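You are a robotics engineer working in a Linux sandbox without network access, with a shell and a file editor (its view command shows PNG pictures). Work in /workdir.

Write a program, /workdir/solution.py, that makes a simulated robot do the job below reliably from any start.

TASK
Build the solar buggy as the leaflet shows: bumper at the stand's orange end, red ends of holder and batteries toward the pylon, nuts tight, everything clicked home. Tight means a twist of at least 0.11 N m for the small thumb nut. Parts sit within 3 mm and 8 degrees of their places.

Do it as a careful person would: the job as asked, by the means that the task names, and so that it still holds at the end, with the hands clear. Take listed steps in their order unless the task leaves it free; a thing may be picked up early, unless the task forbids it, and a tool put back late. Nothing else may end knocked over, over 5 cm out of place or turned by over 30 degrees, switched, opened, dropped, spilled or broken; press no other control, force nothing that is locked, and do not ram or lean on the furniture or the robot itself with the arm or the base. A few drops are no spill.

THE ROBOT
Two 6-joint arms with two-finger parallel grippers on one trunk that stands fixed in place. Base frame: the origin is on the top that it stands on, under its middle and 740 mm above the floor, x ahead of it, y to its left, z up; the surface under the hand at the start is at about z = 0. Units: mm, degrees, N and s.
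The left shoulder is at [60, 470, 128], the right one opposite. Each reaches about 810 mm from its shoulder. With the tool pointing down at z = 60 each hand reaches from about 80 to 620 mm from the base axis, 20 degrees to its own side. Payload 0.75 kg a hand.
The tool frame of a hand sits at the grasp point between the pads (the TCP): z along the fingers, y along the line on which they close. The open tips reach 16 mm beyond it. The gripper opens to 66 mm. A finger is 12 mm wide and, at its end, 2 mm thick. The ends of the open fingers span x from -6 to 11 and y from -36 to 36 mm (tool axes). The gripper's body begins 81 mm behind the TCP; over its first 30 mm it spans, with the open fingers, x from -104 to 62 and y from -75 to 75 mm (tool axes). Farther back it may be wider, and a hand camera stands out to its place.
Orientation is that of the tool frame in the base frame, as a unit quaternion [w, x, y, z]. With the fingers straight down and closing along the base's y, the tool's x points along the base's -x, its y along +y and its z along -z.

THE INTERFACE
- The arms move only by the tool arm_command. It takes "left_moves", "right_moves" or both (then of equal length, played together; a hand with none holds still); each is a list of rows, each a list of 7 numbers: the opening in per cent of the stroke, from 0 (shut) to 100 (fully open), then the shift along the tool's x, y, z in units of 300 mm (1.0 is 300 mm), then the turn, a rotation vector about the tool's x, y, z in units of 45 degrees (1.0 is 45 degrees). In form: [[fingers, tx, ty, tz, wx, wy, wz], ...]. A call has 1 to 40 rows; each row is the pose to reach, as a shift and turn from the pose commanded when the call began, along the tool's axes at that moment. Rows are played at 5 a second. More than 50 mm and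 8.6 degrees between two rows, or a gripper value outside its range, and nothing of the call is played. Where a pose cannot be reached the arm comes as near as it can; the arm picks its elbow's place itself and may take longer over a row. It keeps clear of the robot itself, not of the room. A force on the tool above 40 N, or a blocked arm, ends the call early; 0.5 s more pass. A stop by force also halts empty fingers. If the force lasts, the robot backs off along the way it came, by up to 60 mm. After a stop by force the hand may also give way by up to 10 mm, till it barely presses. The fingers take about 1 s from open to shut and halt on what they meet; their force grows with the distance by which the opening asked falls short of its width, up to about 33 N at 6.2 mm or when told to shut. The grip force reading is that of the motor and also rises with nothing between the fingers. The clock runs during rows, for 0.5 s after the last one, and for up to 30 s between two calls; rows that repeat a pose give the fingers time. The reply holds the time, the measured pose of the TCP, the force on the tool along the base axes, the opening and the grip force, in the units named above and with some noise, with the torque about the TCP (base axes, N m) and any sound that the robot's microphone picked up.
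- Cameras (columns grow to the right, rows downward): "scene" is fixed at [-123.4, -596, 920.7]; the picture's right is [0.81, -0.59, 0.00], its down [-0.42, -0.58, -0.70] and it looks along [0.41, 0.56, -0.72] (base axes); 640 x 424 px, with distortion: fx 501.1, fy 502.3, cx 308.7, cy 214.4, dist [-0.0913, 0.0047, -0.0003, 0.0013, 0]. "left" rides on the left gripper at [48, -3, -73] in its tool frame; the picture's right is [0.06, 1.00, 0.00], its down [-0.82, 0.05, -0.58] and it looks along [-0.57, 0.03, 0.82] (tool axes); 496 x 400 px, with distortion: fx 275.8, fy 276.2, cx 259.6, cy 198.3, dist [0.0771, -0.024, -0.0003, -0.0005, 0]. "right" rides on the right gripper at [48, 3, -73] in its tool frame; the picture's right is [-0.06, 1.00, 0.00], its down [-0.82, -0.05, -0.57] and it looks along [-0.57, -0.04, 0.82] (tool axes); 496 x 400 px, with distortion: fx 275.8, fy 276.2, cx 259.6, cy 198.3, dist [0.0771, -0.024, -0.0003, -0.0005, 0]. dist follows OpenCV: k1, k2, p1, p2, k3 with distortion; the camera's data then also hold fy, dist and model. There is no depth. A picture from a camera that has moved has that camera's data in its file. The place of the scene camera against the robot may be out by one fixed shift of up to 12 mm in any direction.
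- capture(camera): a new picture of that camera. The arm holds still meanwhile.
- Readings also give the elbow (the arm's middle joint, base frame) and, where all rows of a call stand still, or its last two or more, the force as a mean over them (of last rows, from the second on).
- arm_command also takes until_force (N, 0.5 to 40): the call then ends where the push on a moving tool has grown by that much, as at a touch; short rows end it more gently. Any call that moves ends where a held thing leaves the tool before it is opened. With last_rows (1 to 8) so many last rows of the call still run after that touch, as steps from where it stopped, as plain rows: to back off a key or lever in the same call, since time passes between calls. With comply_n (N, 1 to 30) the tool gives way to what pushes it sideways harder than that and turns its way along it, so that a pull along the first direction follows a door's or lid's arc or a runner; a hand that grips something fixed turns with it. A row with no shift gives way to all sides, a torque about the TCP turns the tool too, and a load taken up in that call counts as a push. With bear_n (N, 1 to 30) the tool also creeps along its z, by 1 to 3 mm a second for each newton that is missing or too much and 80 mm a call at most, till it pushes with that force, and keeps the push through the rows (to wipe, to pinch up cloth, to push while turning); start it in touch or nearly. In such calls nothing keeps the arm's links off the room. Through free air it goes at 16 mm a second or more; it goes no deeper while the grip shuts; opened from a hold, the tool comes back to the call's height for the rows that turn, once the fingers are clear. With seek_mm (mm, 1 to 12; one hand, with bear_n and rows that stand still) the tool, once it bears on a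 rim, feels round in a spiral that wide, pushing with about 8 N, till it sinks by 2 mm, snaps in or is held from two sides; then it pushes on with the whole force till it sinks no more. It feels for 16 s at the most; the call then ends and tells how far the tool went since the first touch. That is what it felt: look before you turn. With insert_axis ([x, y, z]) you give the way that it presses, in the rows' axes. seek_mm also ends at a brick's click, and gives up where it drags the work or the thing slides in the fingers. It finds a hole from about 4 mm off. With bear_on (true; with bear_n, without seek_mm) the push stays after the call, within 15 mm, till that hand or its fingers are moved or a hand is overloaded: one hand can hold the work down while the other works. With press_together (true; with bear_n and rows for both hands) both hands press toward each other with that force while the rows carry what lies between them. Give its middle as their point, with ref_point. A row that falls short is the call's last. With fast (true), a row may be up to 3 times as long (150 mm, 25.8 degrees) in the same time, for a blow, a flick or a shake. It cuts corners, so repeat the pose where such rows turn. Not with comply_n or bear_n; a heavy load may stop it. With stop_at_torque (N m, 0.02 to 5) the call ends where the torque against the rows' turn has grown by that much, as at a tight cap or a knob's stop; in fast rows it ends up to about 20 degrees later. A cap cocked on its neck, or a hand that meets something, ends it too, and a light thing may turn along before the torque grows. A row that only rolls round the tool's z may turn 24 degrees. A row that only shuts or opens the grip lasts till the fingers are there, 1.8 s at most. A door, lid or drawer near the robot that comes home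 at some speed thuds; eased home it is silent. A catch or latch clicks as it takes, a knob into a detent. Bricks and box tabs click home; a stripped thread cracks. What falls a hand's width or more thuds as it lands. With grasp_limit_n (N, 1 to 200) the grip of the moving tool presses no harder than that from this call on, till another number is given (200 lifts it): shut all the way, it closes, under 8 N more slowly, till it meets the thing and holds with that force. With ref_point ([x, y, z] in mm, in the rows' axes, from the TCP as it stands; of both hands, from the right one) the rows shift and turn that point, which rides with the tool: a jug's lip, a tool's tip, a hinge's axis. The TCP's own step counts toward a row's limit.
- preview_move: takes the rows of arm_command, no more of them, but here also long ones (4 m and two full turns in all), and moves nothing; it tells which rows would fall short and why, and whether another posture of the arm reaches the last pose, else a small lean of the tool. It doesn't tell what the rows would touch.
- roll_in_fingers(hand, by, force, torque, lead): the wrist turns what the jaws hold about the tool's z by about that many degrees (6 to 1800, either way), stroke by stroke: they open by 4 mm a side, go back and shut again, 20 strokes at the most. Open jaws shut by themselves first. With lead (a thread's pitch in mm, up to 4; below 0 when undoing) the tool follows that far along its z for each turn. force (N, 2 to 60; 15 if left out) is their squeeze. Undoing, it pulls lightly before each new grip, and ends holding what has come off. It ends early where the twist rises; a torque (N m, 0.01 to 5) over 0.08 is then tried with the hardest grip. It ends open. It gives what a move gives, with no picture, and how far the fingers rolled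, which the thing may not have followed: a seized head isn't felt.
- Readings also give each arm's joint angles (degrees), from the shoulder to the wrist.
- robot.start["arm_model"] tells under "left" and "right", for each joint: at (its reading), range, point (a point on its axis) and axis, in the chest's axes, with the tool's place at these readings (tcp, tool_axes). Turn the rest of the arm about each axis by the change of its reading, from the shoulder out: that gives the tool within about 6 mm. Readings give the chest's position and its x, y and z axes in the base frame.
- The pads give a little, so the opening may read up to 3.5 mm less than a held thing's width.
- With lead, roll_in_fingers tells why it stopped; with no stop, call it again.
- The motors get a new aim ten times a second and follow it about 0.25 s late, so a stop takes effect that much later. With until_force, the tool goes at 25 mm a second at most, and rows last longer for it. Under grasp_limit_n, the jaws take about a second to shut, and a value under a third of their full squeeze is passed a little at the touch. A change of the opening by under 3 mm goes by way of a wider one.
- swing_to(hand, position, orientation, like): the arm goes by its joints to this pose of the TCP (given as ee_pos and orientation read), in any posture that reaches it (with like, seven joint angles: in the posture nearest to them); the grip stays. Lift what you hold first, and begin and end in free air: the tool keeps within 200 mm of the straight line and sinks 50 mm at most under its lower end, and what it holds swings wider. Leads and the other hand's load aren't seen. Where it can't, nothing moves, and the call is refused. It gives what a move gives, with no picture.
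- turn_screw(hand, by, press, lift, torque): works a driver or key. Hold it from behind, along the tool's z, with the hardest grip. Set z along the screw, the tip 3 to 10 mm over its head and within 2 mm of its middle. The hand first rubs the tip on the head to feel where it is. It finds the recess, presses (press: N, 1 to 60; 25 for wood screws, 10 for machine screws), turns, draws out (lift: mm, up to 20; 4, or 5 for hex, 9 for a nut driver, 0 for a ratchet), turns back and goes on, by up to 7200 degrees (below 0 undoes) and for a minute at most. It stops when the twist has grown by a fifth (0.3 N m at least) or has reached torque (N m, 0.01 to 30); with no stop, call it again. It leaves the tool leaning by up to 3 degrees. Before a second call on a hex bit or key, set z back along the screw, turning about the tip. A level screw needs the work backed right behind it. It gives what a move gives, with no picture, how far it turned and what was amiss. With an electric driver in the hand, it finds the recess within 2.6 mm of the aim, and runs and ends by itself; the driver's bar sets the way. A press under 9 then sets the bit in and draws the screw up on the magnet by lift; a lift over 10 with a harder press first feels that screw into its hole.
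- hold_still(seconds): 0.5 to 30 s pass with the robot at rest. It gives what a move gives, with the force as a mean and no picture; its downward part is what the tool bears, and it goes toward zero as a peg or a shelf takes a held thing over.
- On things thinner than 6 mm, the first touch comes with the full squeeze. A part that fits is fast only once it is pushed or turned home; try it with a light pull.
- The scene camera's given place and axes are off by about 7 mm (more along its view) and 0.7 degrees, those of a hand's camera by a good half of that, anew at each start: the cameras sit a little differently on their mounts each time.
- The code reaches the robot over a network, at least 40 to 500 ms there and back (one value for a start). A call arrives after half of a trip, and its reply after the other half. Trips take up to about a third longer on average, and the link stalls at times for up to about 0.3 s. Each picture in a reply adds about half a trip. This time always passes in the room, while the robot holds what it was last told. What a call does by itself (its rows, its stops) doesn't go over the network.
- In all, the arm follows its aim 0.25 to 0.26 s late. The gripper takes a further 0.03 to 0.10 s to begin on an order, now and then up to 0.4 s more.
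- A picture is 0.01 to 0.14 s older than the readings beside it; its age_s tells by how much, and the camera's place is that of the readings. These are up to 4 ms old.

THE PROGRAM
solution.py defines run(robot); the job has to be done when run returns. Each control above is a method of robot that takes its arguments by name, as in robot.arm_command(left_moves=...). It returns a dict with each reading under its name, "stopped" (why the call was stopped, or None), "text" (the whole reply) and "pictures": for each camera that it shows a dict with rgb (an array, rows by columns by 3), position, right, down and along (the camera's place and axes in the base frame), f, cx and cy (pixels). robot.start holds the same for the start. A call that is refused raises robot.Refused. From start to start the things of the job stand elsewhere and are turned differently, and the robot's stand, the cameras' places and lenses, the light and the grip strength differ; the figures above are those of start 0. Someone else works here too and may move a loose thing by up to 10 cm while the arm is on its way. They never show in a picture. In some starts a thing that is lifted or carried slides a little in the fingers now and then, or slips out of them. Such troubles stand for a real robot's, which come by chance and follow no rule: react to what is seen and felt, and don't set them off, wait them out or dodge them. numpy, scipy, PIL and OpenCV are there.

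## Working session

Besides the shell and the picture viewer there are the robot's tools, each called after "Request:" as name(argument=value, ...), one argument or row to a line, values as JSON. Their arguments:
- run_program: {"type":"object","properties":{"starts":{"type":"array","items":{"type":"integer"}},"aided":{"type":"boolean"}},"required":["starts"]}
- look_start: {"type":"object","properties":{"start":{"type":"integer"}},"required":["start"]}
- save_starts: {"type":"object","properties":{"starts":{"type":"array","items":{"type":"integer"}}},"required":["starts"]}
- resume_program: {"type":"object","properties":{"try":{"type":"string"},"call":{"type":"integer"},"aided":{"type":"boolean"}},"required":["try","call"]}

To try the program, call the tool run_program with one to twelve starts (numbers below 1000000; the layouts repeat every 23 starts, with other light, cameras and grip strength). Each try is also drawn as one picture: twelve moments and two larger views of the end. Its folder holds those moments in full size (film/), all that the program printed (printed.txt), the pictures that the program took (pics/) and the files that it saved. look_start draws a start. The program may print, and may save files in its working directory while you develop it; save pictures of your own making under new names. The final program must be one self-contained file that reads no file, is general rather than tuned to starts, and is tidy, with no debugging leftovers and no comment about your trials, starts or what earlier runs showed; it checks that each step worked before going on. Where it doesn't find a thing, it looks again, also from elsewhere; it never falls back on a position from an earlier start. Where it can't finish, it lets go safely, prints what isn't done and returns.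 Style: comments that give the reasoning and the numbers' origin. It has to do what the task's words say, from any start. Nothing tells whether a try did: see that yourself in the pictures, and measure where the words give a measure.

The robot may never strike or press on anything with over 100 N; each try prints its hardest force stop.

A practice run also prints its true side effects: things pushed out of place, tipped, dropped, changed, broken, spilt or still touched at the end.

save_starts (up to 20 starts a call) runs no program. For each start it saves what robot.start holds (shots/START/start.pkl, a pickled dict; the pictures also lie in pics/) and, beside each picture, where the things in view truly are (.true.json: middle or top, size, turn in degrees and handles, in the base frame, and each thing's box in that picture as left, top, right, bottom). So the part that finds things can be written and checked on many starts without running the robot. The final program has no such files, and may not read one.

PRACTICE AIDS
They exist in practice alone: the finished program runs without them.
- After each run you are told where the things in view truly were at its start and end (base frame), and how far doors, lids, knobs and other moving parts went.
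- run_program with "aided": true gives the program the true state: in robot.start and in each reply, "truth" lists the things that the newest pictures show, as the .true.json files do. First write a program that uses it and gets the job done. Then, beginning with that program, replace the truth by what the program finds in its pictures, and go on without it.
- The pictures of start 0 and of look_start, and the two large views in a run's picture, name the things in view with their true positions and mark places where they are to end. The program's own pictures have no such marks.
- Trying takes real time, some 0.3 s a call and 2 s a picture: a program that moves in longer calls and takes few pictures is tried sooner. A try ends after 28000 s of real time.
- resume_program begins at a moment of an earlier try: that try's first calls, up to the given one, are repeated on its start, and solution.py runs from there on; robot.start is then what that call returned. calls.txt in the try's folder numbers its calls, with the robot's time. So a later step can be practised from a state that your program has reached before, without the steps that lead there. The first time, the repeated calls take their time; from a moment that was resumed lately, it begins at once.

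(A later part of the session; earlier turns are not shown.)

```bash
cd /workdir && grep -v travel runs/014_start0/log.txt | cut -c1-170
```

```text
2    ! arm_command {} {"left joints allow a turn about the tool's z of": [190.0, -150.0]}
4    ! arm_command {} {"right joints allow a turn about the tool's z of": [150.0, -190.0]}
5    ! arm_command {} {"left joints allow a turn about the tool's z of": [190.0, -150.0]}
7    ! arm_command {} {"left joints allow a turn about the tool's z of": [240.0, -100.0]}
9    ! arm_command {} {"left joints allow a turn about the tool's z of": [220.0, -120.0]}
11    ! arm_command {} {"left joints allow a turn about the tool's z of": [210.0, -140.0]}
13    ! arm_command {} {"left joints allow a turn about the tool's z of": [190.0, -150.0]}
15    ! arm_command {} {"left joints allow a turn about the tool's z of": [250.0, -90.0]}
17    ! arm_command {} {"left joints allow a turn about the tool's z of": [120.0, -220.0]}
19    ! arm_command {} {"left joints allow a turn about the tool's z of": [130.0, -210.0]}
21    ! arm_command {} {"left joints allow a turn about the tool's z of": [140.0, -200.0]}
23    ! arm_command {} {"left joints allow a turn about the tool's z of": [80.0, -260.0]}
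25    ! arm_command {} {"left joints allow a turn about the tool's z of": [120.0, -220.0]}
27    ! arm_command {} {"left joints allow a turn about the tool's z of": [190.0, -150.0]}
28    ! arm_command {} {"right joints allow a turn about the tool's z of": [150.0, -190.0]}
30    ! arm_command {} {"right joints allow a turn about the tool's z of": [100.0, -240.0]}
32    ! arm_command {} {"right joints allow a turn about the tool's z of": [120.0, -220.0]}
34    ! arm_command {} {"right joints allow a turn about the tool's z of": [140.0, -210.0]}
36    ! arm_command {} {"right joints allow a turn about the tool's z of": [150.0, -190.0]}
38    ! arm_command {} {"right joints allow a turn about the tool's z of": [90.0, -260.0]}
40    ! arm_command {} {"right joints allow a turn about the tool's z of": [220.0, -120.0]}
42    ! arm_command {} {"right joints allow a turn about the tool's z of": [210.0, -130.0]}
44    ! arm_command {} {"right joints allow a turn about the tool's z of": [200.0, -140.0]}
46    ! arm_command {} {"right joints allow a turn about the tool's z of": [260.0, -80.0]}
48    ! arm_command {} {"right joints allow a turn about the tool's z of": [220.0, -120.0]}
50    ! arm_command {} {"right joints allow a turn about the tool's z of": [150.0, -190.0]}
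50 chart [('chassis', 129, -6), ('axle', 456, -71), ('axle', 235, 333), ('panel', 474, -177), ('propeller', 478, -418), ('keeper', 238, 148), ('keeper', 464, 407), ('hold
50 ===== 0 chassis t 100 real 93
50 plan chassis right True 3.09 [129.23  -6.36] 66 66 [0. 0.] [-6.1  0.  19. ]
51    ! arm_command {} {"right joints allow a turn about the tool's z of": [160.0, -180.0]}
52 hover 0.77 0.72 910 [ 0.82 -0.26  0.97]
53    ! arm_command {} {"right joints allow a turn about the tool's z of": [160.0, -180.0]}
54 hover 0.71 0.68 1286 [-0.11  0.04  1.15]
55    ! arm_command {} {"right joints allow a turn about the tool's z of": [160.0, -180.0]}
56    ! arm_command {} {"right joints allow a turn about the tool's z of": [160.0, -180.0]}
57    ! arm_command {} {"right joints allow a turn about the tool's z of": [160.0, -180.0]}
57 at grasp [-0.59  0.81 -0.82]
58    ! arm_command {} {"right joints allow a turn about the tool's z of": [160.0, -180.0]}
58 shut 57.50 58 [-0.63  0.84  0.08]
59    ! arm_command {} {"right joints allow a turn about the tool's z of": [160.0, -180.0]}
60 in hand 0.64 1235 [-0.06 -0.03 -0.08] [ 0.09 -0.17  0.05]
61    ! arm_command {} {"right joints allow a turn about the tool's z of": [200.0, -140.0]}
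62    ! arm_command {} {"right joints allow a turn about the tool's z of": [190.0, -150.0]}
63 in hand 0.66 1235 [0.04 0.   0.  ] [0.02 0.   0.01]
63 base 0.80 78 [ 0.64 -0.1   0.44] [0.33 0.19 0.01]
64    ! arm_command {} {"right joints allow a turn about the tool's z of": [200.0, -140.0]}
65    ! arm_command {} {"right joints allow a turn about the tool's z of": [200.0, -150.0]}
66    ! arm_command {} {"right joints allow a turn about the tool's z of": [200.0, -150.0]}
66 down [ 0.38 -0.08  1.41] [ 0.4 -0.6  2.3]
67    ! arm_command {'bear_n': 12} {"right joints allow a turn about the tool's z of": [200.0, -150.0]}
67 pressed [0.41 0.55 0.71] [ 2.2  1.6 12.4] 57.50
68    ! arm_command {} {"right joints allow a turn about the tool's z of": [200.0, -150.0]}
68 opened [0.09 0.63 5.82] 66.00
69    ! arm_command {} {"right joints allow a turn about the tool's z of": [200.0, -150.0]}
70 seated 0.74 0.74 [0.06 0.   0.09] [0.02 0.   0.  ]
70 ===== 1 axle t 171 real 141
70 plan axle right True 2.83 [455.83 -71.47] 22.20 22.20 [0. 0.] [ 0.  -3.6 34.7]
71    ! arm_command {} {"right joints allow a turn about the tool's z of": [200.0, -140.0]}
72    ! arm_command {} {"right joints allow a turn about the tool's z of": [290.0, -50.0]}
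73    ! arm_command {} {"right joints allow a turn about the tool's z of": [290.0, -50.0]}
74 hover 0.56 0.43 175 [-1.38  0.8  -5.13]
75    ! arm_command {} {"right joints allow a turn about the tool's z of": [290.0, -50.0]}
76 hover 0.49 0.42 208 [-0.19 -0.23 -3.18]
77    ! arm_command {} {"right joints allow a turn about the tool's z of": [290.0, -50.0]}
78    ! arm_command {} {"right joints allow a turn about the tool's z of": [290.0, -50.0]}
79    ! arm_command {} {"right joints allow a turn about the tool's z of": [290.0, -50.0]}
80    ! arm_command {} {"right joints allow a turn about the tool's z of": [290.0, -50.0]}
81    ! arm_command {} {"right joints allow a turn about the tool's z of": [290.0, -50.0]}
82    ! arm_command {} {"right joints allow a turn about the tool's z of": [290.0, -50.0]}
82 at grasp [-1.6  -0.82 -2.1 ]
83    ! arm_command {} {"right joints allow a turn about the tool's z of": [290.0, -50.0]}
83 shut 10.50 10.20 [-1.83 -0.23 -1.25]
84    ! arm_command {} {"right joints allow a turn about the tool's z of": [290.0, -50.0]}
85 in hand 0.56 120 [-0.35 -0.91 -0.81] [0.17 1.23 0.48]
86    ! arm_command {} {"right joints allow a turn about the tool's z of": [290.0, -50.0]}
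87    ! arm_command {} {"right joints allow a turn about the tool's z of": [290.0, -50.0]}
88    ! arm_command {} {"right joints allow a turn about the tool's z of": [290.0, -50.0]}
89 in hand 0.50 113 [ 0.19  0.17 -0.42] [0.   0.28 0.14]
89 base 0.75 697 [-0.1  -0.33  1.44] [ 0.14 -0.08  0.13]
90    ! arm_command {} {"right joints allow a turn about the tool's z of": [290.0, -50.0]}
91    ! arm_command {} {"right joints allow a turn about the tool's z of": [290.0, -50.0]}
92 in hand 0.40 160 [ 0.34  0.   -0.57] [-0.09  0.62  0.31]
92 base 0.69 533 [ 0.1  -0.26  1.39] [0.31 0.09 0.13]
92 off [ 0.49  0.06 16.6 ] [-0.1   0.1   0.13]
93    ! arm_command {} {"right joints allow a turn about the tool's z of": [300.0, -50.0]}
93 down [-0.39  0.73  1.01] [ 0.2 -0.8  2.7]
94    ! arm_command {'bear_n': 12} {"right joints allow a turn about the tool's z of": [300.0, -50.0]}
94 pressed [-0.19  1.23 -1.84] [-2.1 -5.4 12.7] 10.50
95    ! arm_command {} {"right joints allow a turn about the tool's z of": [300.0, -50.0]}
95 opened [ 0.32 -0.94  0.3 ] 21.40
96    ! arm_command {} {"right joints allow a turn about the tool's z of": [290.0, -50.0]}
97 seated 0.57 0.39 [ 0.78 -1.47 -4.8 ] [-0.35 -2.49 -0.22]
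97 ===== 2 axle t 235 real 195
97 plan axle left True 3.58 [235.38 333.47] 22.20 18.20 [0. 0.] [ 0.   3.6 34.7]
98    ! arm_command {} {"right joints allow a turn about the tool's z of": [150.0, -200.0]}
99    ! arm_command {} {"left joints allow a turn about the tool's z of": [120.0, -220.0]}
100 hover 0.50 0.39 152 [ 1.45 -2.44 -2.1 ]
101    ! arm_command {} {"left joints allow a turn about the tool's z of": [120.0, -220.0]}
102 hover 0.47 0.36 195 [ 0.73 -0.65 -2.13]
103    ! arm_command {} {"left joints allow a turn about the tool's z of": [120.0, -220.0]}
104    ! arm_command {} {"left joints allow a turn about the tool's z of": [120.0, -220.0]}
105    ! arm_command {} {"left joints allow a turn about the tool's z of": [120.0, -220.0]}
105 at grasp [ 0.74  0.   -0.43]
106    ! arm_command {} {"left joints allow a turn about the tool's z of": [120.0, -220.0]}
106 shut 10.50 10.20 [ 0.99 -0.23  0.18]
107    ! arm_command {} {"left joints allow a turn about the tool's z of": [120.0, -220.0]}
108 in hand 0.51 150 [-0.58  0.27 -0.42] [ 0.    0.41 -0.71]
109    ! arm_command {} {"left joints allow a turn about the tool's z of": [40.0, -300.0]}
110 in hand 0.45 143 [ 0.52 -0.7  -1.19] [-0.02  1.65  0.51]
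110 base 0.71 443 [-1.26 -0.36  0.91] [0.12 0.32 0.06]
111    ! arm_command {} {"left joints allow a turn about the tool's z of": [40.0, -300.0]}
112    ! arm_command {} {"left joints allow a turn about the tool's z of": [40.0, -300.0]}
113    ! arm_command {} {"left joints allow a turn about the tool's z of": [40.0, -300.0]}
114 in hand 0.47 139 [ 0.36 -0.01 -0.59] [-0.18  0.37  0.14]
114 base 0.64 365 [-0.99 -0.43  1.04] [-0.21  0.12  0.33]
114 off [ 0.48 -0.04 16.4 ] [-0.31  0.8   0.26]
115    ! arm_command {} {"left joints allow a turn about the tool's z of": [40.0, -300.0]}
115 down [-0.53  0.12  0.18] [ 0.4 -0.2  3.5]
116    ! arm_command {'bear_n': 12} {"left joints allow a turn about the tool's z of": [40.0, -300.0]}
116 pressed [ 0.09 -0.58 -0.86] [-2.9  3.8 12.3] 10.50
117    ! arm_command {} {"left joints allow a turn about the tool's z of": [40.0, -300.0]}
117 opened [-0.01 -0.44 -0.4 ] 18.50
118    ! arm_command {} {"left joints allow a turn about the tool's z of": [40.0, -300.0]}
119 seated 0.51 0.43 [ 0.03  1.63 -0.77] [ 3.23 -0.73 -0.09]
119 ===== 3 keeper t 293 real 245
119 plan keeper left False 10.80 [238.42 147.9 ] 36 36 [0. 0.] [ 0.  -3.6 17. ]
120    ! arm_command {} {"left joints allow a turn about the tool's z of": [40.0, -300.0]}
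121    ! arm_command {} {"left joints allow a turn about the tool's z of": [210.0, -130.0]}
122    ! arm_command {} {"left joints allow a turn about the tool's z of": [210.0, -130.0]}
123 hover 0.82 0.80 74 [ 1.07 -0.71 -0.87]
124    ! arm_command {} {"left joints allow a turn about the tool's z of": [210.0, -130.0]}
125 hover 0.87 0.85 99 [-0.36  0.03  0.21]
126    ! arm_command {} {"left joints allow a turn about the tool's z of": [210.0, -130.0]}
127    ! arm_command {} {"left joints allow a turn about the tool's z of": [210.0, -130.0]}
128    ! arm_command {} {"left joints allow a turn about the tool's z of": [210.0, -130.0]}
129    ! arm_command {} {"left joints allow a turn about the tool's z of": [210.0, -130.0]}
129 at grasp [-0.22  0.38  0.02]
130    ! arm_command {} {"left joints allow a turn about the tool's z of": [210.0, -130.0]}
130 shut 22.80 24 [-0.37  0.47  0.78]
131    ! arm_command {} {"left joints allow a turn about the tool's z of": [210.0, -130.0]}
132 in hand 0.80 108 [-0.06 -0.04  0.38] [ 0.52  0.18 -0.22]
133    ! arm_command {} {"left joints allow a turn about the tool's z of": [220.0, -120.0]}
134    ! arm_command {} {"left joints allow a turn about the tool's z of": [220.0, -120.0]}
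135    ! arm_command {} {"left joints allow a turn about the tool's z of": [220.0, -120.0]}
135 put down [-0.3  -0.55 -0.68]
136    ! arm_command {} {"left joints allow a turn about the tool's z of": [220.0, -120.0]}
136 opened [0.59 0.17 1.73] 35.70
137    ! arm_command {} {"left joints allow a turn about the tool's z of": [220.0, -120.0]}
137 plan keeper right True 0.95 [150.01  -0.64] 36 36 [0. 0.] [ 0.  -3.6 17. ]
138    ! arm_command {} {"left joints allow a turn about the tool's z of": [190.0, -150.0]}
139    ! arm_command {} {"right joints allow a turn about the tool's z of": [60.0, -280.0]}
140 hover 0.83 0.82 74 [ 0.46  0.13 -0.47]
141    ! arm_command {} {"right joints allow a turn about the tool's z of": [60.0, -280.0]}
142 hover 0.90 0.88 101 [-0.31  0.42  0.15]
143    ! arm_command {} {"right joints allow a turn about the tool's z of": [60.0, -280.0]}
144    ! arm_command {} {"right joints allow a turn about the tool's z of": [60.0, -280.0]}
145    ! arm_command {} {"right joints allow a turn about the tool's z of": [60.0, -280.0]}
145 at grasp [ 0.37 -0.28  0.21]
146    ! arm_command {} {"right joints allow a turn about the tool's z of": [60.0, -280.0]}
146 shut 22.80 24 [ 0.77 -0.42  0.51]
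147    ! arm_command {} {"right joints allow a turn about the tool's z of": [60.0, -280.0]}
148 in hand 0.82 74 [-0.08  0.06  0.28] [-0.16  0.01  0.09]
149    ! arm_command {} {"right joints allow a turn about the tool's z of": [60.0, -280.0]}
150    ! arm_command {} {"right joints allow a turn about the tool's z of": [290.0, -50.0]}
151    ! arm_command {} {"right joints allow a turn about the tool's z of": [290.0, -50.0]}
152 in hand 0.91 74 [ 0.12 -0.01 -0.12] [-0.26 -0.05 -0.14]
152 base 0.58 769 [ 0.81 -0.17  1.17] [ 0.8   0.17 -0.21]
153    ! arm_command {} {"right joints allow a turn about the tool's z of": [290.0, -50.0]}
154    ! arm_command {} {"right joints allow a turn about the tool's z of": [290.0, -50.0]}
155    ! arm_command {} {"right joints allow a turn about the tool's z of": [290.0, -50.0]}
156    ! arm_command {} {"right joints allow a turn about the tool's z of": [290.0, -50.0]}
157 in hand 0.69 75 [ 0.17  0.11 -0.6 ] [-0.18  0.24  0.32]
157 base 0.54 609 [ 0.88 -0.6   1.34] [ 1.49  0.53 -0.34]
157 off [0.81 0.3  8.13] [-0.62 -0.37 -0.09]
158    ! arm_command {} {"right joints allow a turn about the tool's z of": [290.0, -50.0]}
159    ! arm_command {} {"right joints allow a turn about the tool's z of": [290.0, -50.0]}
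160 in hand 0.69 75 [ 0.08  0.02 -0.2 ] [-0.01  0.08  0.05]
160 base 0.54 598 [ 0.93 -1.08  1.21] [ 1.48  0.92 -0.12]
160 off [0.38 0.23 8.28] [-0.37  0.07  0.43]
161    ! arm_command {} {"right joints allow a turn about the tool's z of": [290.0, -50.0], 'heard': 'snap'}
161 down [0.68 0.83 3.63] [ 1.8  1.9 10.2]
162    ! arm_command {'bear_n': 12} {"right joints allow a turn about the tool's z of": [290.0, -50.0]}
162 pressed [1.   0.78 3.08] [ 0.5  0.2 13.7] 23.00
163    ! arm_command {} {"right joints allow a turn about the tool's z of": [290.0, -50.0]}
163 opened [-1.99  0.25  5.25] 35.90
164    ! arm_command {} {"right joints allow a turn about the tool's z of": [290.0, -50.0]}
165 seated 0.63 0.70 [-0.26 -1.08 -0.74] [-1.7   1.7  -0.07]
165 ===== 4 keeper t 408 real 328
165 plan keeper left False 15.35 [464.29 407.19] 66.00 66.00 [0. 0.] [-3.6  0.  17. ]
166    ! arm_command {} {"right joints allow a turn about the tool's z of": [150.0, -200.0]}
167    ! arm_command {} {"left joints allow a turn about the tool's z of": [190.0, -150.0]}
168    ! arm_command {} {"left joints allow a turn about the tool's z of": [10.0, -340.0]}
169    ! arm_command {} {"left joints allow a turn about the tool's z of": [10.0, -340.0]}
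170 hover 0.79 0.76 91 [-0.56 -0.92  0.41]
171    ! arm_command {} {"left joints allow a turn about the tool's z of": [10.0, -330.0]}
172 hover 0.84 0.81 122 [0.32 0.09 0.71]
173    ! arm_command {} {"left joints allow a turn about the tool's z of": [10.0, -330.0]}
174    ! arm_command {} {"left joints allow a turn about the tool's z of": [10.0, -330.0]}
175    ! arm_command {} {"left joints allow a turn about the tool's z of": [10.0, -340.0]}
176    ! arm_command {} {"left joints allow a turn about the tool's z of": [10.0, -330.0]}
177    ! arm_command {} {"left joints allow a turn about the tool's z of": [10.0, -330.0]}
177 at grasp [ 0.28  0.37 -0.59]
178    ! arm_command {} {"left joints allow a turn about the tool's z of": [10.0, -330.0]}
178 shut 55.10 56 [-0.19  0.14  0.49]
179    ! arm_command {} {"left joints allow a turn about the tool's z of": [10.0, -330.0]}
180 in hand 0.89 140 [-0.27  0.05  0.39] [-0.29 -0.56 -0.26]
181    ! arm_command {} {"left joints allow a turn about the tool's z of": [10.0, -330.0]}
182    ! arm_command {} {"left joints allow a turn about the tool's z of": [210.0, -130.0]}
183    ! arm_command {} {"left joints allow a turn about the tool's z of": [210.0, -130.0]}
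184    ! arm_command {} {"left joints allow a turn about the tool's z of": [210.0, -130.0]}
185    ! arm_command {} {"left joints allow a turn about the tool's z of": [210.0, -130.0]}
185 put down [-0.69 -0.99  0.64]
186    ! arm_command {} {"left joints allow a turn about the tool's z of": [210.0, -130.0]}
186 opened [-0.34  0.32 -0.08] 66.00
187    ! arm_command {} {"left joints allow a turn about the tool's z of": [210.0, -130.0]}
187 plan keeper left True 0.93 [170.1   58.79] 36 36 [0. 0.] [ 0.   3.6 17. ]
188    ! arm_command {} {"left joints allow a turn about the tool's z of": [130.0, -220.0]}
189 hover 0.79 0.77 74 [-0.96  0.2  -1.49]
190    ! arm_command {} {"left joints allow a turn about the tool's z of": [130.0, -220.0]}
191 hover 0.85 0.82 99 [ 0.41  0.27 -0.41]
192    ! arm_command {} {"left joints allow a turn about the tool's z of": [130.0, -220.0]}
193    ! arm_command {} {"left joints allow a turn about the tool's z of": [130.0, -220.0]}
194    ! arm_command {} {"left joints allow a turn about the tool's z of": [130.0, -220.0]}
194 at grasp [-0.84 -0.57  0.54]
195    ! arm_command {} {"left joints allow a turn about the tool's z of": [130.0, -220.0]}
195 shut 22.80 24 [-1.11 -1.13  0.56]
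196    ! arm_command {} {"left joints allow a turn about the tool's z of": [130.0, -220.0]}
197 in hand 0.83 108 [-0.31  0.04  0.53] [-0.18 -0.14  0.16]
198    ! arm_command {} {"left joints allow a turn about the tool's z of": [80.0, -260.0]}
199    ! arm_command {} {"left joints allow a turn about the tool's z of": [40.0, -300.0]}
200 in hand 0.86 111 [-0.02 -0.02 -0.35] [-0.44  0.26 -0.03]
200 base 0.61 508 [-1.1  -0.68  0.3 ] [-0.13  0.35  0.11]
201    ! arm_command {} {"left joints allow a turn about the tool's z of": [50.0, -300.0]}
202    ! arm_command {} {"left joints allow a turn about the tool's z of": [50.0, -300.0]}
203    ! arm_command {} {"left joints allow a turn about the tool's z of": [50.0, -300.0]}
204    ! arm_command {} {"left joints allow a turn about the tool's z of": [50.0, -300.0]}
205 in hand 0.71 109 [-0.1   0.02 -0.26] [-0.14 -0.28  0.02]
205 base 0.56 405 [-0.13 -0.27  0.74] [ 1.09 -1.52  0.48]
205 off [ 1.09 -0.08 11.19] [ 1.67 -1.5   0.44]
206    ! arm_command {} {"left joints allow a turn about the tool's z of": [50.0, -300.0]}
207    ! arm_command {} {"left joints allow a turn about the tool's z of": [50.0, -300.0]}
208    ! arm_command {} {"left joints allow a turn about the tool's z of": [50.0, -300.0]}
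209    ! arm_command {} {"left joints allow a turn about the tool's z of": [50.0, -300.0]}
210 in hand 0.66 109 [ 0.17  0.04 -0.3 ] [-0.08 -0.08  0.11]
210 base 0.56 403 [-0.46 -0.38  1.02] [ 1.33 -1.44  0.39]
210 off [ 0.58 -0.15  6.81] [-0.19 -0.32  0.2 ]
211    ! arm_command {} {"left joints allow a turn about the tool's z of": [50.0, -300.0]}
212    ! arm_command {} {"left joints allow a turn about the tool's z of": [50.0, -300.0]}
213 in hand 0.68 109 [ 0.03  0.   -0.1 ] [0.14 0.05 0.04]
213 base 0.52 412 [-0.15 -0.71  0.72] [ 0.76 -1.4   0.14]
213 off [-0.39  0.33  8.71] [ 0.14  0.78 -0.08]
214    ! arm_command {} {"left joints allow a turn about the tool's z of": [50.0, -300.0], 'heard': 'snap'}
214 down [0.58 0.16 4.58] [-0.5  3.3  6.3]
215    ! arm_command {'bear_n': 12} {"left joints allow a turn about the tool's z of": [50.0, -300.0]}
215 pressed [ 0.78 -0.56  4.12] [ 1.1  2.5 13.8] 23.00
216    ! arm_command {} {"left joints allow a turn about the tool's z of": [50.0, -300.0]}
216 opened [0.29 0.3  0.  ] 35.90
217    ! arm_command {} {"left joints allow a turn about the tool's z of": [50.0, -300.0]}
218 seated 0.61 0.90 [0.13 0.2  0.98] [-1.47 -1.05  0.21]
218 ===== 5 bumper t 544 real 409
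218 plan bumper left False 23.90 [391.92 250.55] 26 26 [0. 0.] [ 0.  -3.6 18. ]
219    ! arm_command {} {"left joints allow a turn about the tool's z of": [150.0, -190.0]}
220 hover 0.93 0.90 65 [ 0.38 -0.5   0.15]
221    ! arm_command {} {"left joints allow a turn about the tool's z of": [150.0, -190.0]}
222 hover 0.91 0.89 91 [-0.04 -0.04  0.21]
223    ! arm_command {} {"left joints allow a turn about the tool's z of": [150.0, -190.0]}
224    ! arm_command {} {"left joints allow a turn about the tool's z of": [150.0, -190.0]}
225    ! arm_command {} {"left joints allow a turn about the tool's z of": [150.0, -190.0]}
226    ! arm_command {} {"left joints allow a turn about the tool's z of": [150.0, -190.0]}
226 at grasp [-0.85 -1.12 -0.52]
227    ! arm_command {} {"left joints allow a turn about the tool's z of": [150.0, -190.0]}
227 shut 12.80 14 [-0.68 -1.14  0.18]
228    ! arm_command {} {"left joints allow a turn about the tool's z of": [150.0, -190.0]}
229 in hand 0.79 78 [-0.03  0.    0.45] [ 0.05 -0.79  0.02]
230    ! arm_command {} {"left joints allow a turn about the tool's z of": [150.0, -190.0]}
231    ! arm_command {} {"left joints allow a turn about the tool's z of": [280.0, -70.0]}
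232    ! arm_command {} {"left joints allow a turn about the tool's z of": [280.0, -70.0]}
233    ! arm_command {} {"left joints allow a turn about the tool's z of": [280.0, -70.0]}
234    ! arm_command {} {"left joints allow a turn about the tool's z of": [280.0, -70.0]}
234 put down [ 0.86 -0.57 -0.93]
235    ! arm_command {} {"left joints allow a turn about the tool's z of": [280.0, -70.0]}
235 opened [-0.28  0.72  1.47] 25.80
236    ! arm_command {} {"left joints allow a turn about the tool's z of": [280.0, -70.0]}
236 plan bumper right True 12.97 [149.53  58.94] 66.00 59.80 [20. 20.] [-8.17  0.   20.92]
237    ! arm_command {} {"left joints allow a turn about the tool's z of": [190.0, -150.0]}
238    ! arm_command {} {"right joints allow a turn about the tool's z of": [40.0, -300.0]}
239 hover 0.97 0.94 60 [ 0.35  0.52 -0.03]
240    ! arm_command {} {"right joints allow a turn about the tool's z of": [40.0, -300.0]}
241 hover 0.93 0.92 60 [-0.29 -0.02  0.21]
242    ! arm_command {} {"right joints allow a turn about the tool's z of": [40.0, -300.0]}
243    ! arm_command {} {"right joints allow a turn about the tool's z of": [40.0, -300.0]}
244    ! arm_command {} {"right joints allow a turn about the tool's z of": [40.0, -300.0]}
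244 at grasp [-0.34 -0.61  0.62]
245    ! arm_command {} {"right joints allow a turn about the tool's z of": [40.0, -300.0]}
245 shut 55.30 56 [ 0.52 -0.62  0.76]
246    ! arm_command {} {"right joints allow a turn about the tool's z of": [40.0, -300.0]}
247 in hand 0.87 90 [0.38 0.06 0.35] [-0.28 -0.52 -0.44]
248    ! arm_command {} {"right joints allow a turn about the tool's z of": [40.0, -300.0]}
249    ! arm_command {} {"right joints allow a turn about the tool's z of": [40.0, -300.0]}
250    ! arm_command {} {"right joints allow a turn about the tool's z of": [40.0, -300.0]}
251 in hand 0.76 92 [-0.03 -0.05  0.05] [0.16 0.72 0.23]
251 base 0.47 366 [ 1.15  0.02 -0.59] [ 1.06 -0.02 -0.48]
252    ! arm_command {} {"right joints allow a turn about the tool's z of": [40.0, -300.0]}
253    ! arm_command {} {"right joints allow a turn about the tool's z of": [40.0, -300.0]}
254 in hand 0.79 92 [ 0.34  0.02 -0.15] [-0.43  5.29 -0.61]
254 base 0.40 438 [ 0.97  0.55 -0.14] [ 1.43  0.13 -0.69]
254 off [-0.05 -0.39 11.29] [-0.03  5.11 -0.61]
255    ! arm_command {} {"right joints allow a turn about the tool's z of": [40.0, -310.0], 'heard': 'snap'}
255 down [0.83 1.43 2.32] [-5.8 -6.4  2.4]
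256    ! arm_command {'bear_n': 12} {"right joints allow a turn about the tool's z of": [40.0, -310.0]}
256 pressed [1.28 1.72 1.95] [ -5.7 -11.8  13.3] 55.30
257    ! arm_command {} {"right joints allow a turn about the tool's z of": [40.0, -310.0]}
257 opened [-0.8   0.68  1.24] 56.80
258    ! arm_command {} {"right joints allow a turn about the tool's z of": [40.0, -310.0]}
259 seated 0.43 0.80 [0.   0.51 6.26] [-0.48  0.92 -1.13]
259 ===== 6 switch t 642 real 465
259 plan switch right True 4.33 [ 527.38 -283.66] 34 34 [10. 10.] [-5.28  0.   19.22]
260    ! arm_command {} {"right joints allow a turn about the tool's z of": [30.0, -310.0]}
261 hover 0.74 0.52 45 [-1.17 -0.76 -1.61]
262    ! arm_command {} {"right joints allow a turn about the tool's z of": [30.0, -310.0]}
263 hover 0.70 0.51 81 [ 0.41  0.29 -1.71]
264    ! arm_command {} {"right joints allow a turn about the tool's z of": [30.0, -310.0]}
265    ! arm_command {} {"right joints allow a turn about the tool's z of": [30.0, -310.0]}
266    ! arm_command {} {"right joints allow a turn about the tool's z of": [30.0, -310.0]}
266 at grasp [-0.24  0.43  0.02]
267    ! arm_command {} {"right joints allow a turn about the tool's z of": [30.0, -310.0]}
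267 shut 20.90 22 [0.09 1.01 0.45]
268    ! arm_command {} {"right joints allow a turn about the tool's z of": [30.0, -310.0]}
269 in hand 0.86 54 [-0.1  -0.11  0.13] [ 0.06 -0.11  0.07]
270    ! arm_command {} {"right joints allow a turn about the tool's z of": [30.0, -310.0]}
271    ! arm_command {} {"right joints allow a turn about the tool's z of": [200.0, -140.0]}
272    ! arm_command {} {"right joints allow a turn about the tool's z of": [200.0, -140.0]}
273 in hand 0.70 54 [-0.17 -0.05  0.42] [0.06 0.62 0.17]
273 base 0.55 1133 [ 0.79  1.2  -0.41] [ 0.13  2.14 -0.22]
274    ! arm_command {} {"right joints allow a turn about the tool's z of": [200.0, -140.0]}
275    ! arm_command {} {"right joints allow a turn about the tool's z of": [200.0, -140.0]}
276    ! arm_command {} {"right joints allow a turn about the tool's z of": [200.0, -140.0]}
277    ! arm_command {} {"right joints allow a turn about the tool's z of": [200.0, -140.0]}
278    ! arm_command {} {"right joints allow a turn about the tool's z of": [200.0, -140.0]}
279 in hand 0.77 46 [ 0.47 -0.03  0.36] [0.12 4.17 0.04]
279 base 0.52 946 [ 1.09  1.2  -0.16] [-0.13  1.3  -0.28]
279 off [ 0.03 -0.03  5.59] [ 0.38  3.36 -0.01]
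280    ! arm_command {} {"right joints allow a turn about the tool's z of": [200.0, -140.0]}
280 down [ 0.22 -0.01  4.84] [3.7 4.7 5.3]
281    ! arm_command {'bear_n': 12} {"right joints allow a turn about the tool's z of": [200.0, -140.0]}
281 pressed [0.66 0.06 4.72] [-2.2 -0.6 15.1] 20.70
282    ! arm_command {} {"right joints allow a turn about the tool's z of": [200.0, -140.0]}
282 opened [-0.27 -4.45 -0.09] 33.80
283    ! arm_command {} {"right joints allow a turn about the tool's z of": [200.0, -140.0]}
284 seated 0.56 0.59 [2.24 0.91 1.85] [ 4.49 -7.56 -1.37]
284 ===== 7 holder t 703 real 502
284 plan holder left False 13.20 [485.46 140.17] 27 27 [10. 10.] [-11.52   0.    18.66]
285    ! arm_command {} {"right joints allow a turn about the tool's z of": [150.0, -200.0]}
286    ! arm_command {} {"left joints allow a turn about the tool's z of": [320.0, -30.0]}
287 hover 0.72 0.68 206 [-0.6   0.66  0.27]
288    ! arm_command {} {"left joints allow a turn about the tool's z of": [320.0, -30.0]}
289 hover 0.62 0.57 254 [ 0.25 -0.21  0.59]
290    ! arm_command {} {"left joints allow a turn about the tool's z of": [320.0, -30.0]}
291    ! arm_command {} {"left joints allow a turn about the tool's z of": [320.0, -30.0]}
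292    ! arm_command {} {"left joints allow a turn about the tool's z of": [320.0, -30.0]}
293    ! arm_command {} {"left joints allow a turn about the tool's z of": [320.0, -30.0]}
293 at grasp [-1.1   1.46 -0.05]
294    ! arm_command {} {"left joints allow a turn about the tool's z of": [320.0, -30.0]}
294 shut 14.30 15 [-0.66  1.36 -0.11]
295    ! arm_command {} {"left joints allow a turn about the tool's z of": [320.0, -20.0]}
296 in hand 0.61 209 [ 1.05  0.07 -0.2 ] [ 0.53  0.23 -1.78]
297    ! arm_command {} {"left joints allow a turn about the tool's z of": [220.0, -120.0]}
298    ! arm_command {} {"left joints allow a turn about the tool's z of": [130.0, -210.0]}
299    ! arm_command {} {'stopped': 'stopped in row 8 (left hand): the held thing left the tool; the commanded pose is now the measured one', "left joints allow a turn ab
300    ! arm_command {} {"left joints allow a turn about the tool's z of": [130.0, -210.0]}
300 put down [-2.33  0.68 -6.34]
301    ! arm_command {} {"left joints allow a turn about the tool's z of": [130.0, -210.0]}
301 opened [ 0.51  0.85 -0.26] 26.90
302    ! arm_command {} {"left joints allow a turn about the tool's z of": [130.0, -210.0]}
302 plan holder right True 1.98 [148.78  16.6 ] 27 27 [0. 0.] [13.9  0.  19.5]
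303    ! arm_command {} {"left joints allow a turn about the tool's z of": [190.0, -150.0]}
304    ! arm_command {} {"right joints allow a turn about the tool's z of": [150.0, -200.0]}
305 hover 0.22 0.18 223 [2.7  3.83 1.22]
305 Traceback (most recent call last):
  File "solution.py", line 1857, in run
    b.perform(step);save(len(b.built))
    ~~~~~~~~~^^^^^^
  File "solution.py", line 1795, in perform
    load = self.pick(thing, start)
  File "solution.py", line 1686, in pick
    raise Trouble("the %s isn't where it was" % thing.kind.name)
<run_path>.Trouble: the holder isn't where it was
```

```bash
cd /workdir && ls && wc -l src/*.py exp/*.py && cat build.py && cat exp/dev.py exp/steps.py
```

```text
build.py
exp
pics
runs
shots
solution.py
src
start0
tmp
    85 src/a_geometry.py
   143 src/b_solids.py
   118 src/c_parts.py
   301 src/d_vision.py
   218 src/e_arm.py
   354 src/f_world.py
   289 src/g_plan.py
   121 src/h_table.py
   169 src/i_build.py
    50 exp/dev.py
    25 exp/hyst.py
    32 exp/hyst2.py
     8 exp/steps.py
    29 exp/survey.py
  1942 total
"""build.py                       -> final solution (dev lines stripped)
build.py exp/x.py [last] [run state]  -> dev solution, optionally resuming from runs/<run>/state_<state>.pkl"""
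import glob,sys,re,pickle,zlib,base64
src=''.join(open(f).read() for f in sorted(glob.glob('src/[a-y]_*.py')))
if len(sys.argv)==1:
    src=open('src/_head.py').read()+src+open('src/z_run.py').read()
    src=''.join(l for l in src.splitlines(True) if not l.rstrip().endswith('# dev'))
else:
    state=None
    if len(sys.argv)>3:
        raw=open(glob.glob(f'runs/{sys.argv[3]}*')[0]+f'/state_{sys.argv[4]}.pkl','rb').read();state=base64.b64encode(zlib.compress(raw));print('resume call',pickle.loads(raw)['n'])
    src+=f'\nSTATE={state!r}\nLAST={int(sys.argv[2]) if len(sys.argv)>2 else 99}\n'+open('exp/dev.py').read()+open(sys.argv[1]).read()
open('solution.py','w').write(src);compile(src,'s','exec')

import pickle,time,zlib,base64,traceback
np.set_printoptions(precision=2,suppress=True,linewidth=250)
class Spy:
    def __init__(s,robot,n=0):
        s.robot,s.n,s.start,s.Refused,s.t,s.recs=robot,n,robot.start,robot.Refused,0,[];s.log=open('log.txt','w');s.raw=open('raw.txt','w');s.t0=time.time()
    def __getattr__(s,name):
        def call(**k):
            r=getattr(s.robot,name)(**k);s.n+=1;s.t=r.get('time_s',s.t)
            if name!='capture':
                o={a:b for a,b in k.items() if not a.endswith('_moves')}
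                s.raw.write(f"#{s.n} {name} {o} {[(a,len(b),np.round(b[-1],3).tolist()) for a,b in k.items() if a.endswith('_moves')]}\n{r.get('text')}\n");s.raw.flush()
                odd={a:b for a,b in r.items() if not a.startswith(('left_','right_','chest','time_s','text','pictures','truth')) and b}
                if odd: note('   !',name,o,odd)
            return r
        return call
SPY=None
def fmt(v):
    return f'{v:.2f}' if isinstance(v,(float,np.floating)) else str(np.round(v,2)+0) if isinstance(v,np.ndarray) else str(v)
def note(*a,**k):
    if SPY is None: return
    SPY.log.write(f'{SPY.n} '+' '.join(map(fmt,a))+'\n');SPY.log.flush()
    if k:
        if 'shot' in k: s=k.pop('shot');k.update(arm=s.arm.name,q=s.q,gap=s.gap)
        SPY.recs.append(dict(k,n=SPY.n,what=a[0],built=len(B.built),kind=STEPS[min(len(B.built),len(STEPS)-1)].kind.name))
ALLK={k.name:k for k in PARTS+[STAND]}
def dump(b):
    th=lambda t:(t.kind.name,t.pose,t.kind.rests.index(t.rest))
    return dict(n=SPY.n,arms=[{k:v for k,v in a.__dict__.items() if k!='robot'} for a in b.arms],stand=th(b.stand),loose=[th(t) for t in b.loose],frame=b.frame(),
        leaflets=[(2*l.solid.high[1],l.pose) for l in b.leaflets],heights=b.heights.astype(np.uint8),built=[STEPS.index(s) for s in b.built],busy=b.arms.index(b.busy) if b.busy else None)
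def restore_builder(robot,d):
    b=Builder.__new__(Builder);b.robot=robot;b.arms=[]
    for v in d['arms']:
        a=Arm.__new__(Arm);a.__dict__.update(v);a.robot=robot;b.arms.append(a)
    th=lambda n,p,r:Thing(ALLK[n],p,ALLK[n].rests[r])
    b.stand=th(*d['stand']);b.loose=[th(*x) for x in d['loose']];b.leaflets=[Thing(leaflet(w),p) for w,p in d['leaflets']]
    b.heights=d['heights'].astype(np.float32);b.layers=Room.layered(b.heights);b.built=[];b.buggy=None;b.busy=None if d['busy'] is None else b.arms[d['busy']]
    for i in d['built']: b.add(STEPS[i])
    if b.buggy: b.buggy.pose=d['frame']
    return b
def save(name):
    pickle.dump(dump(B),open(f'state_{name}.pkl','wb'));pickle.dump(SPY.recs,open('recs.pkl','wb'))
def begin(robot):
    global SPY,B
    if STATE:
        d=pickle.loads(zlib.decompress(base64.b64decode(STATE)));SPY=Spy(robot,d['n']);B=restore_builder(SPY,d)
    else:
        SPY=Spy(robot);B=Builder(SPY);B.survey();save(0)
        note('chart',[(t.kind.name,*t.pose[:2,3].round().astype(int).tolist()) for t in B.loose])
    return B
def run(robot):
    try:
        b=begin(robot)
        for step in STEPS[len(b.built):LAST]:
            note('=====',len(b.built),step.kind.name,'t',round(SPY.t),'real',round(time.time()-SPY.t0))
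            b.perform(step);save(len(b.built))
    except Exception:
        note(traceback.format_exc()[-900:]);pickle.dump(SPY.recs,open('recs.pkl','wb'))
```

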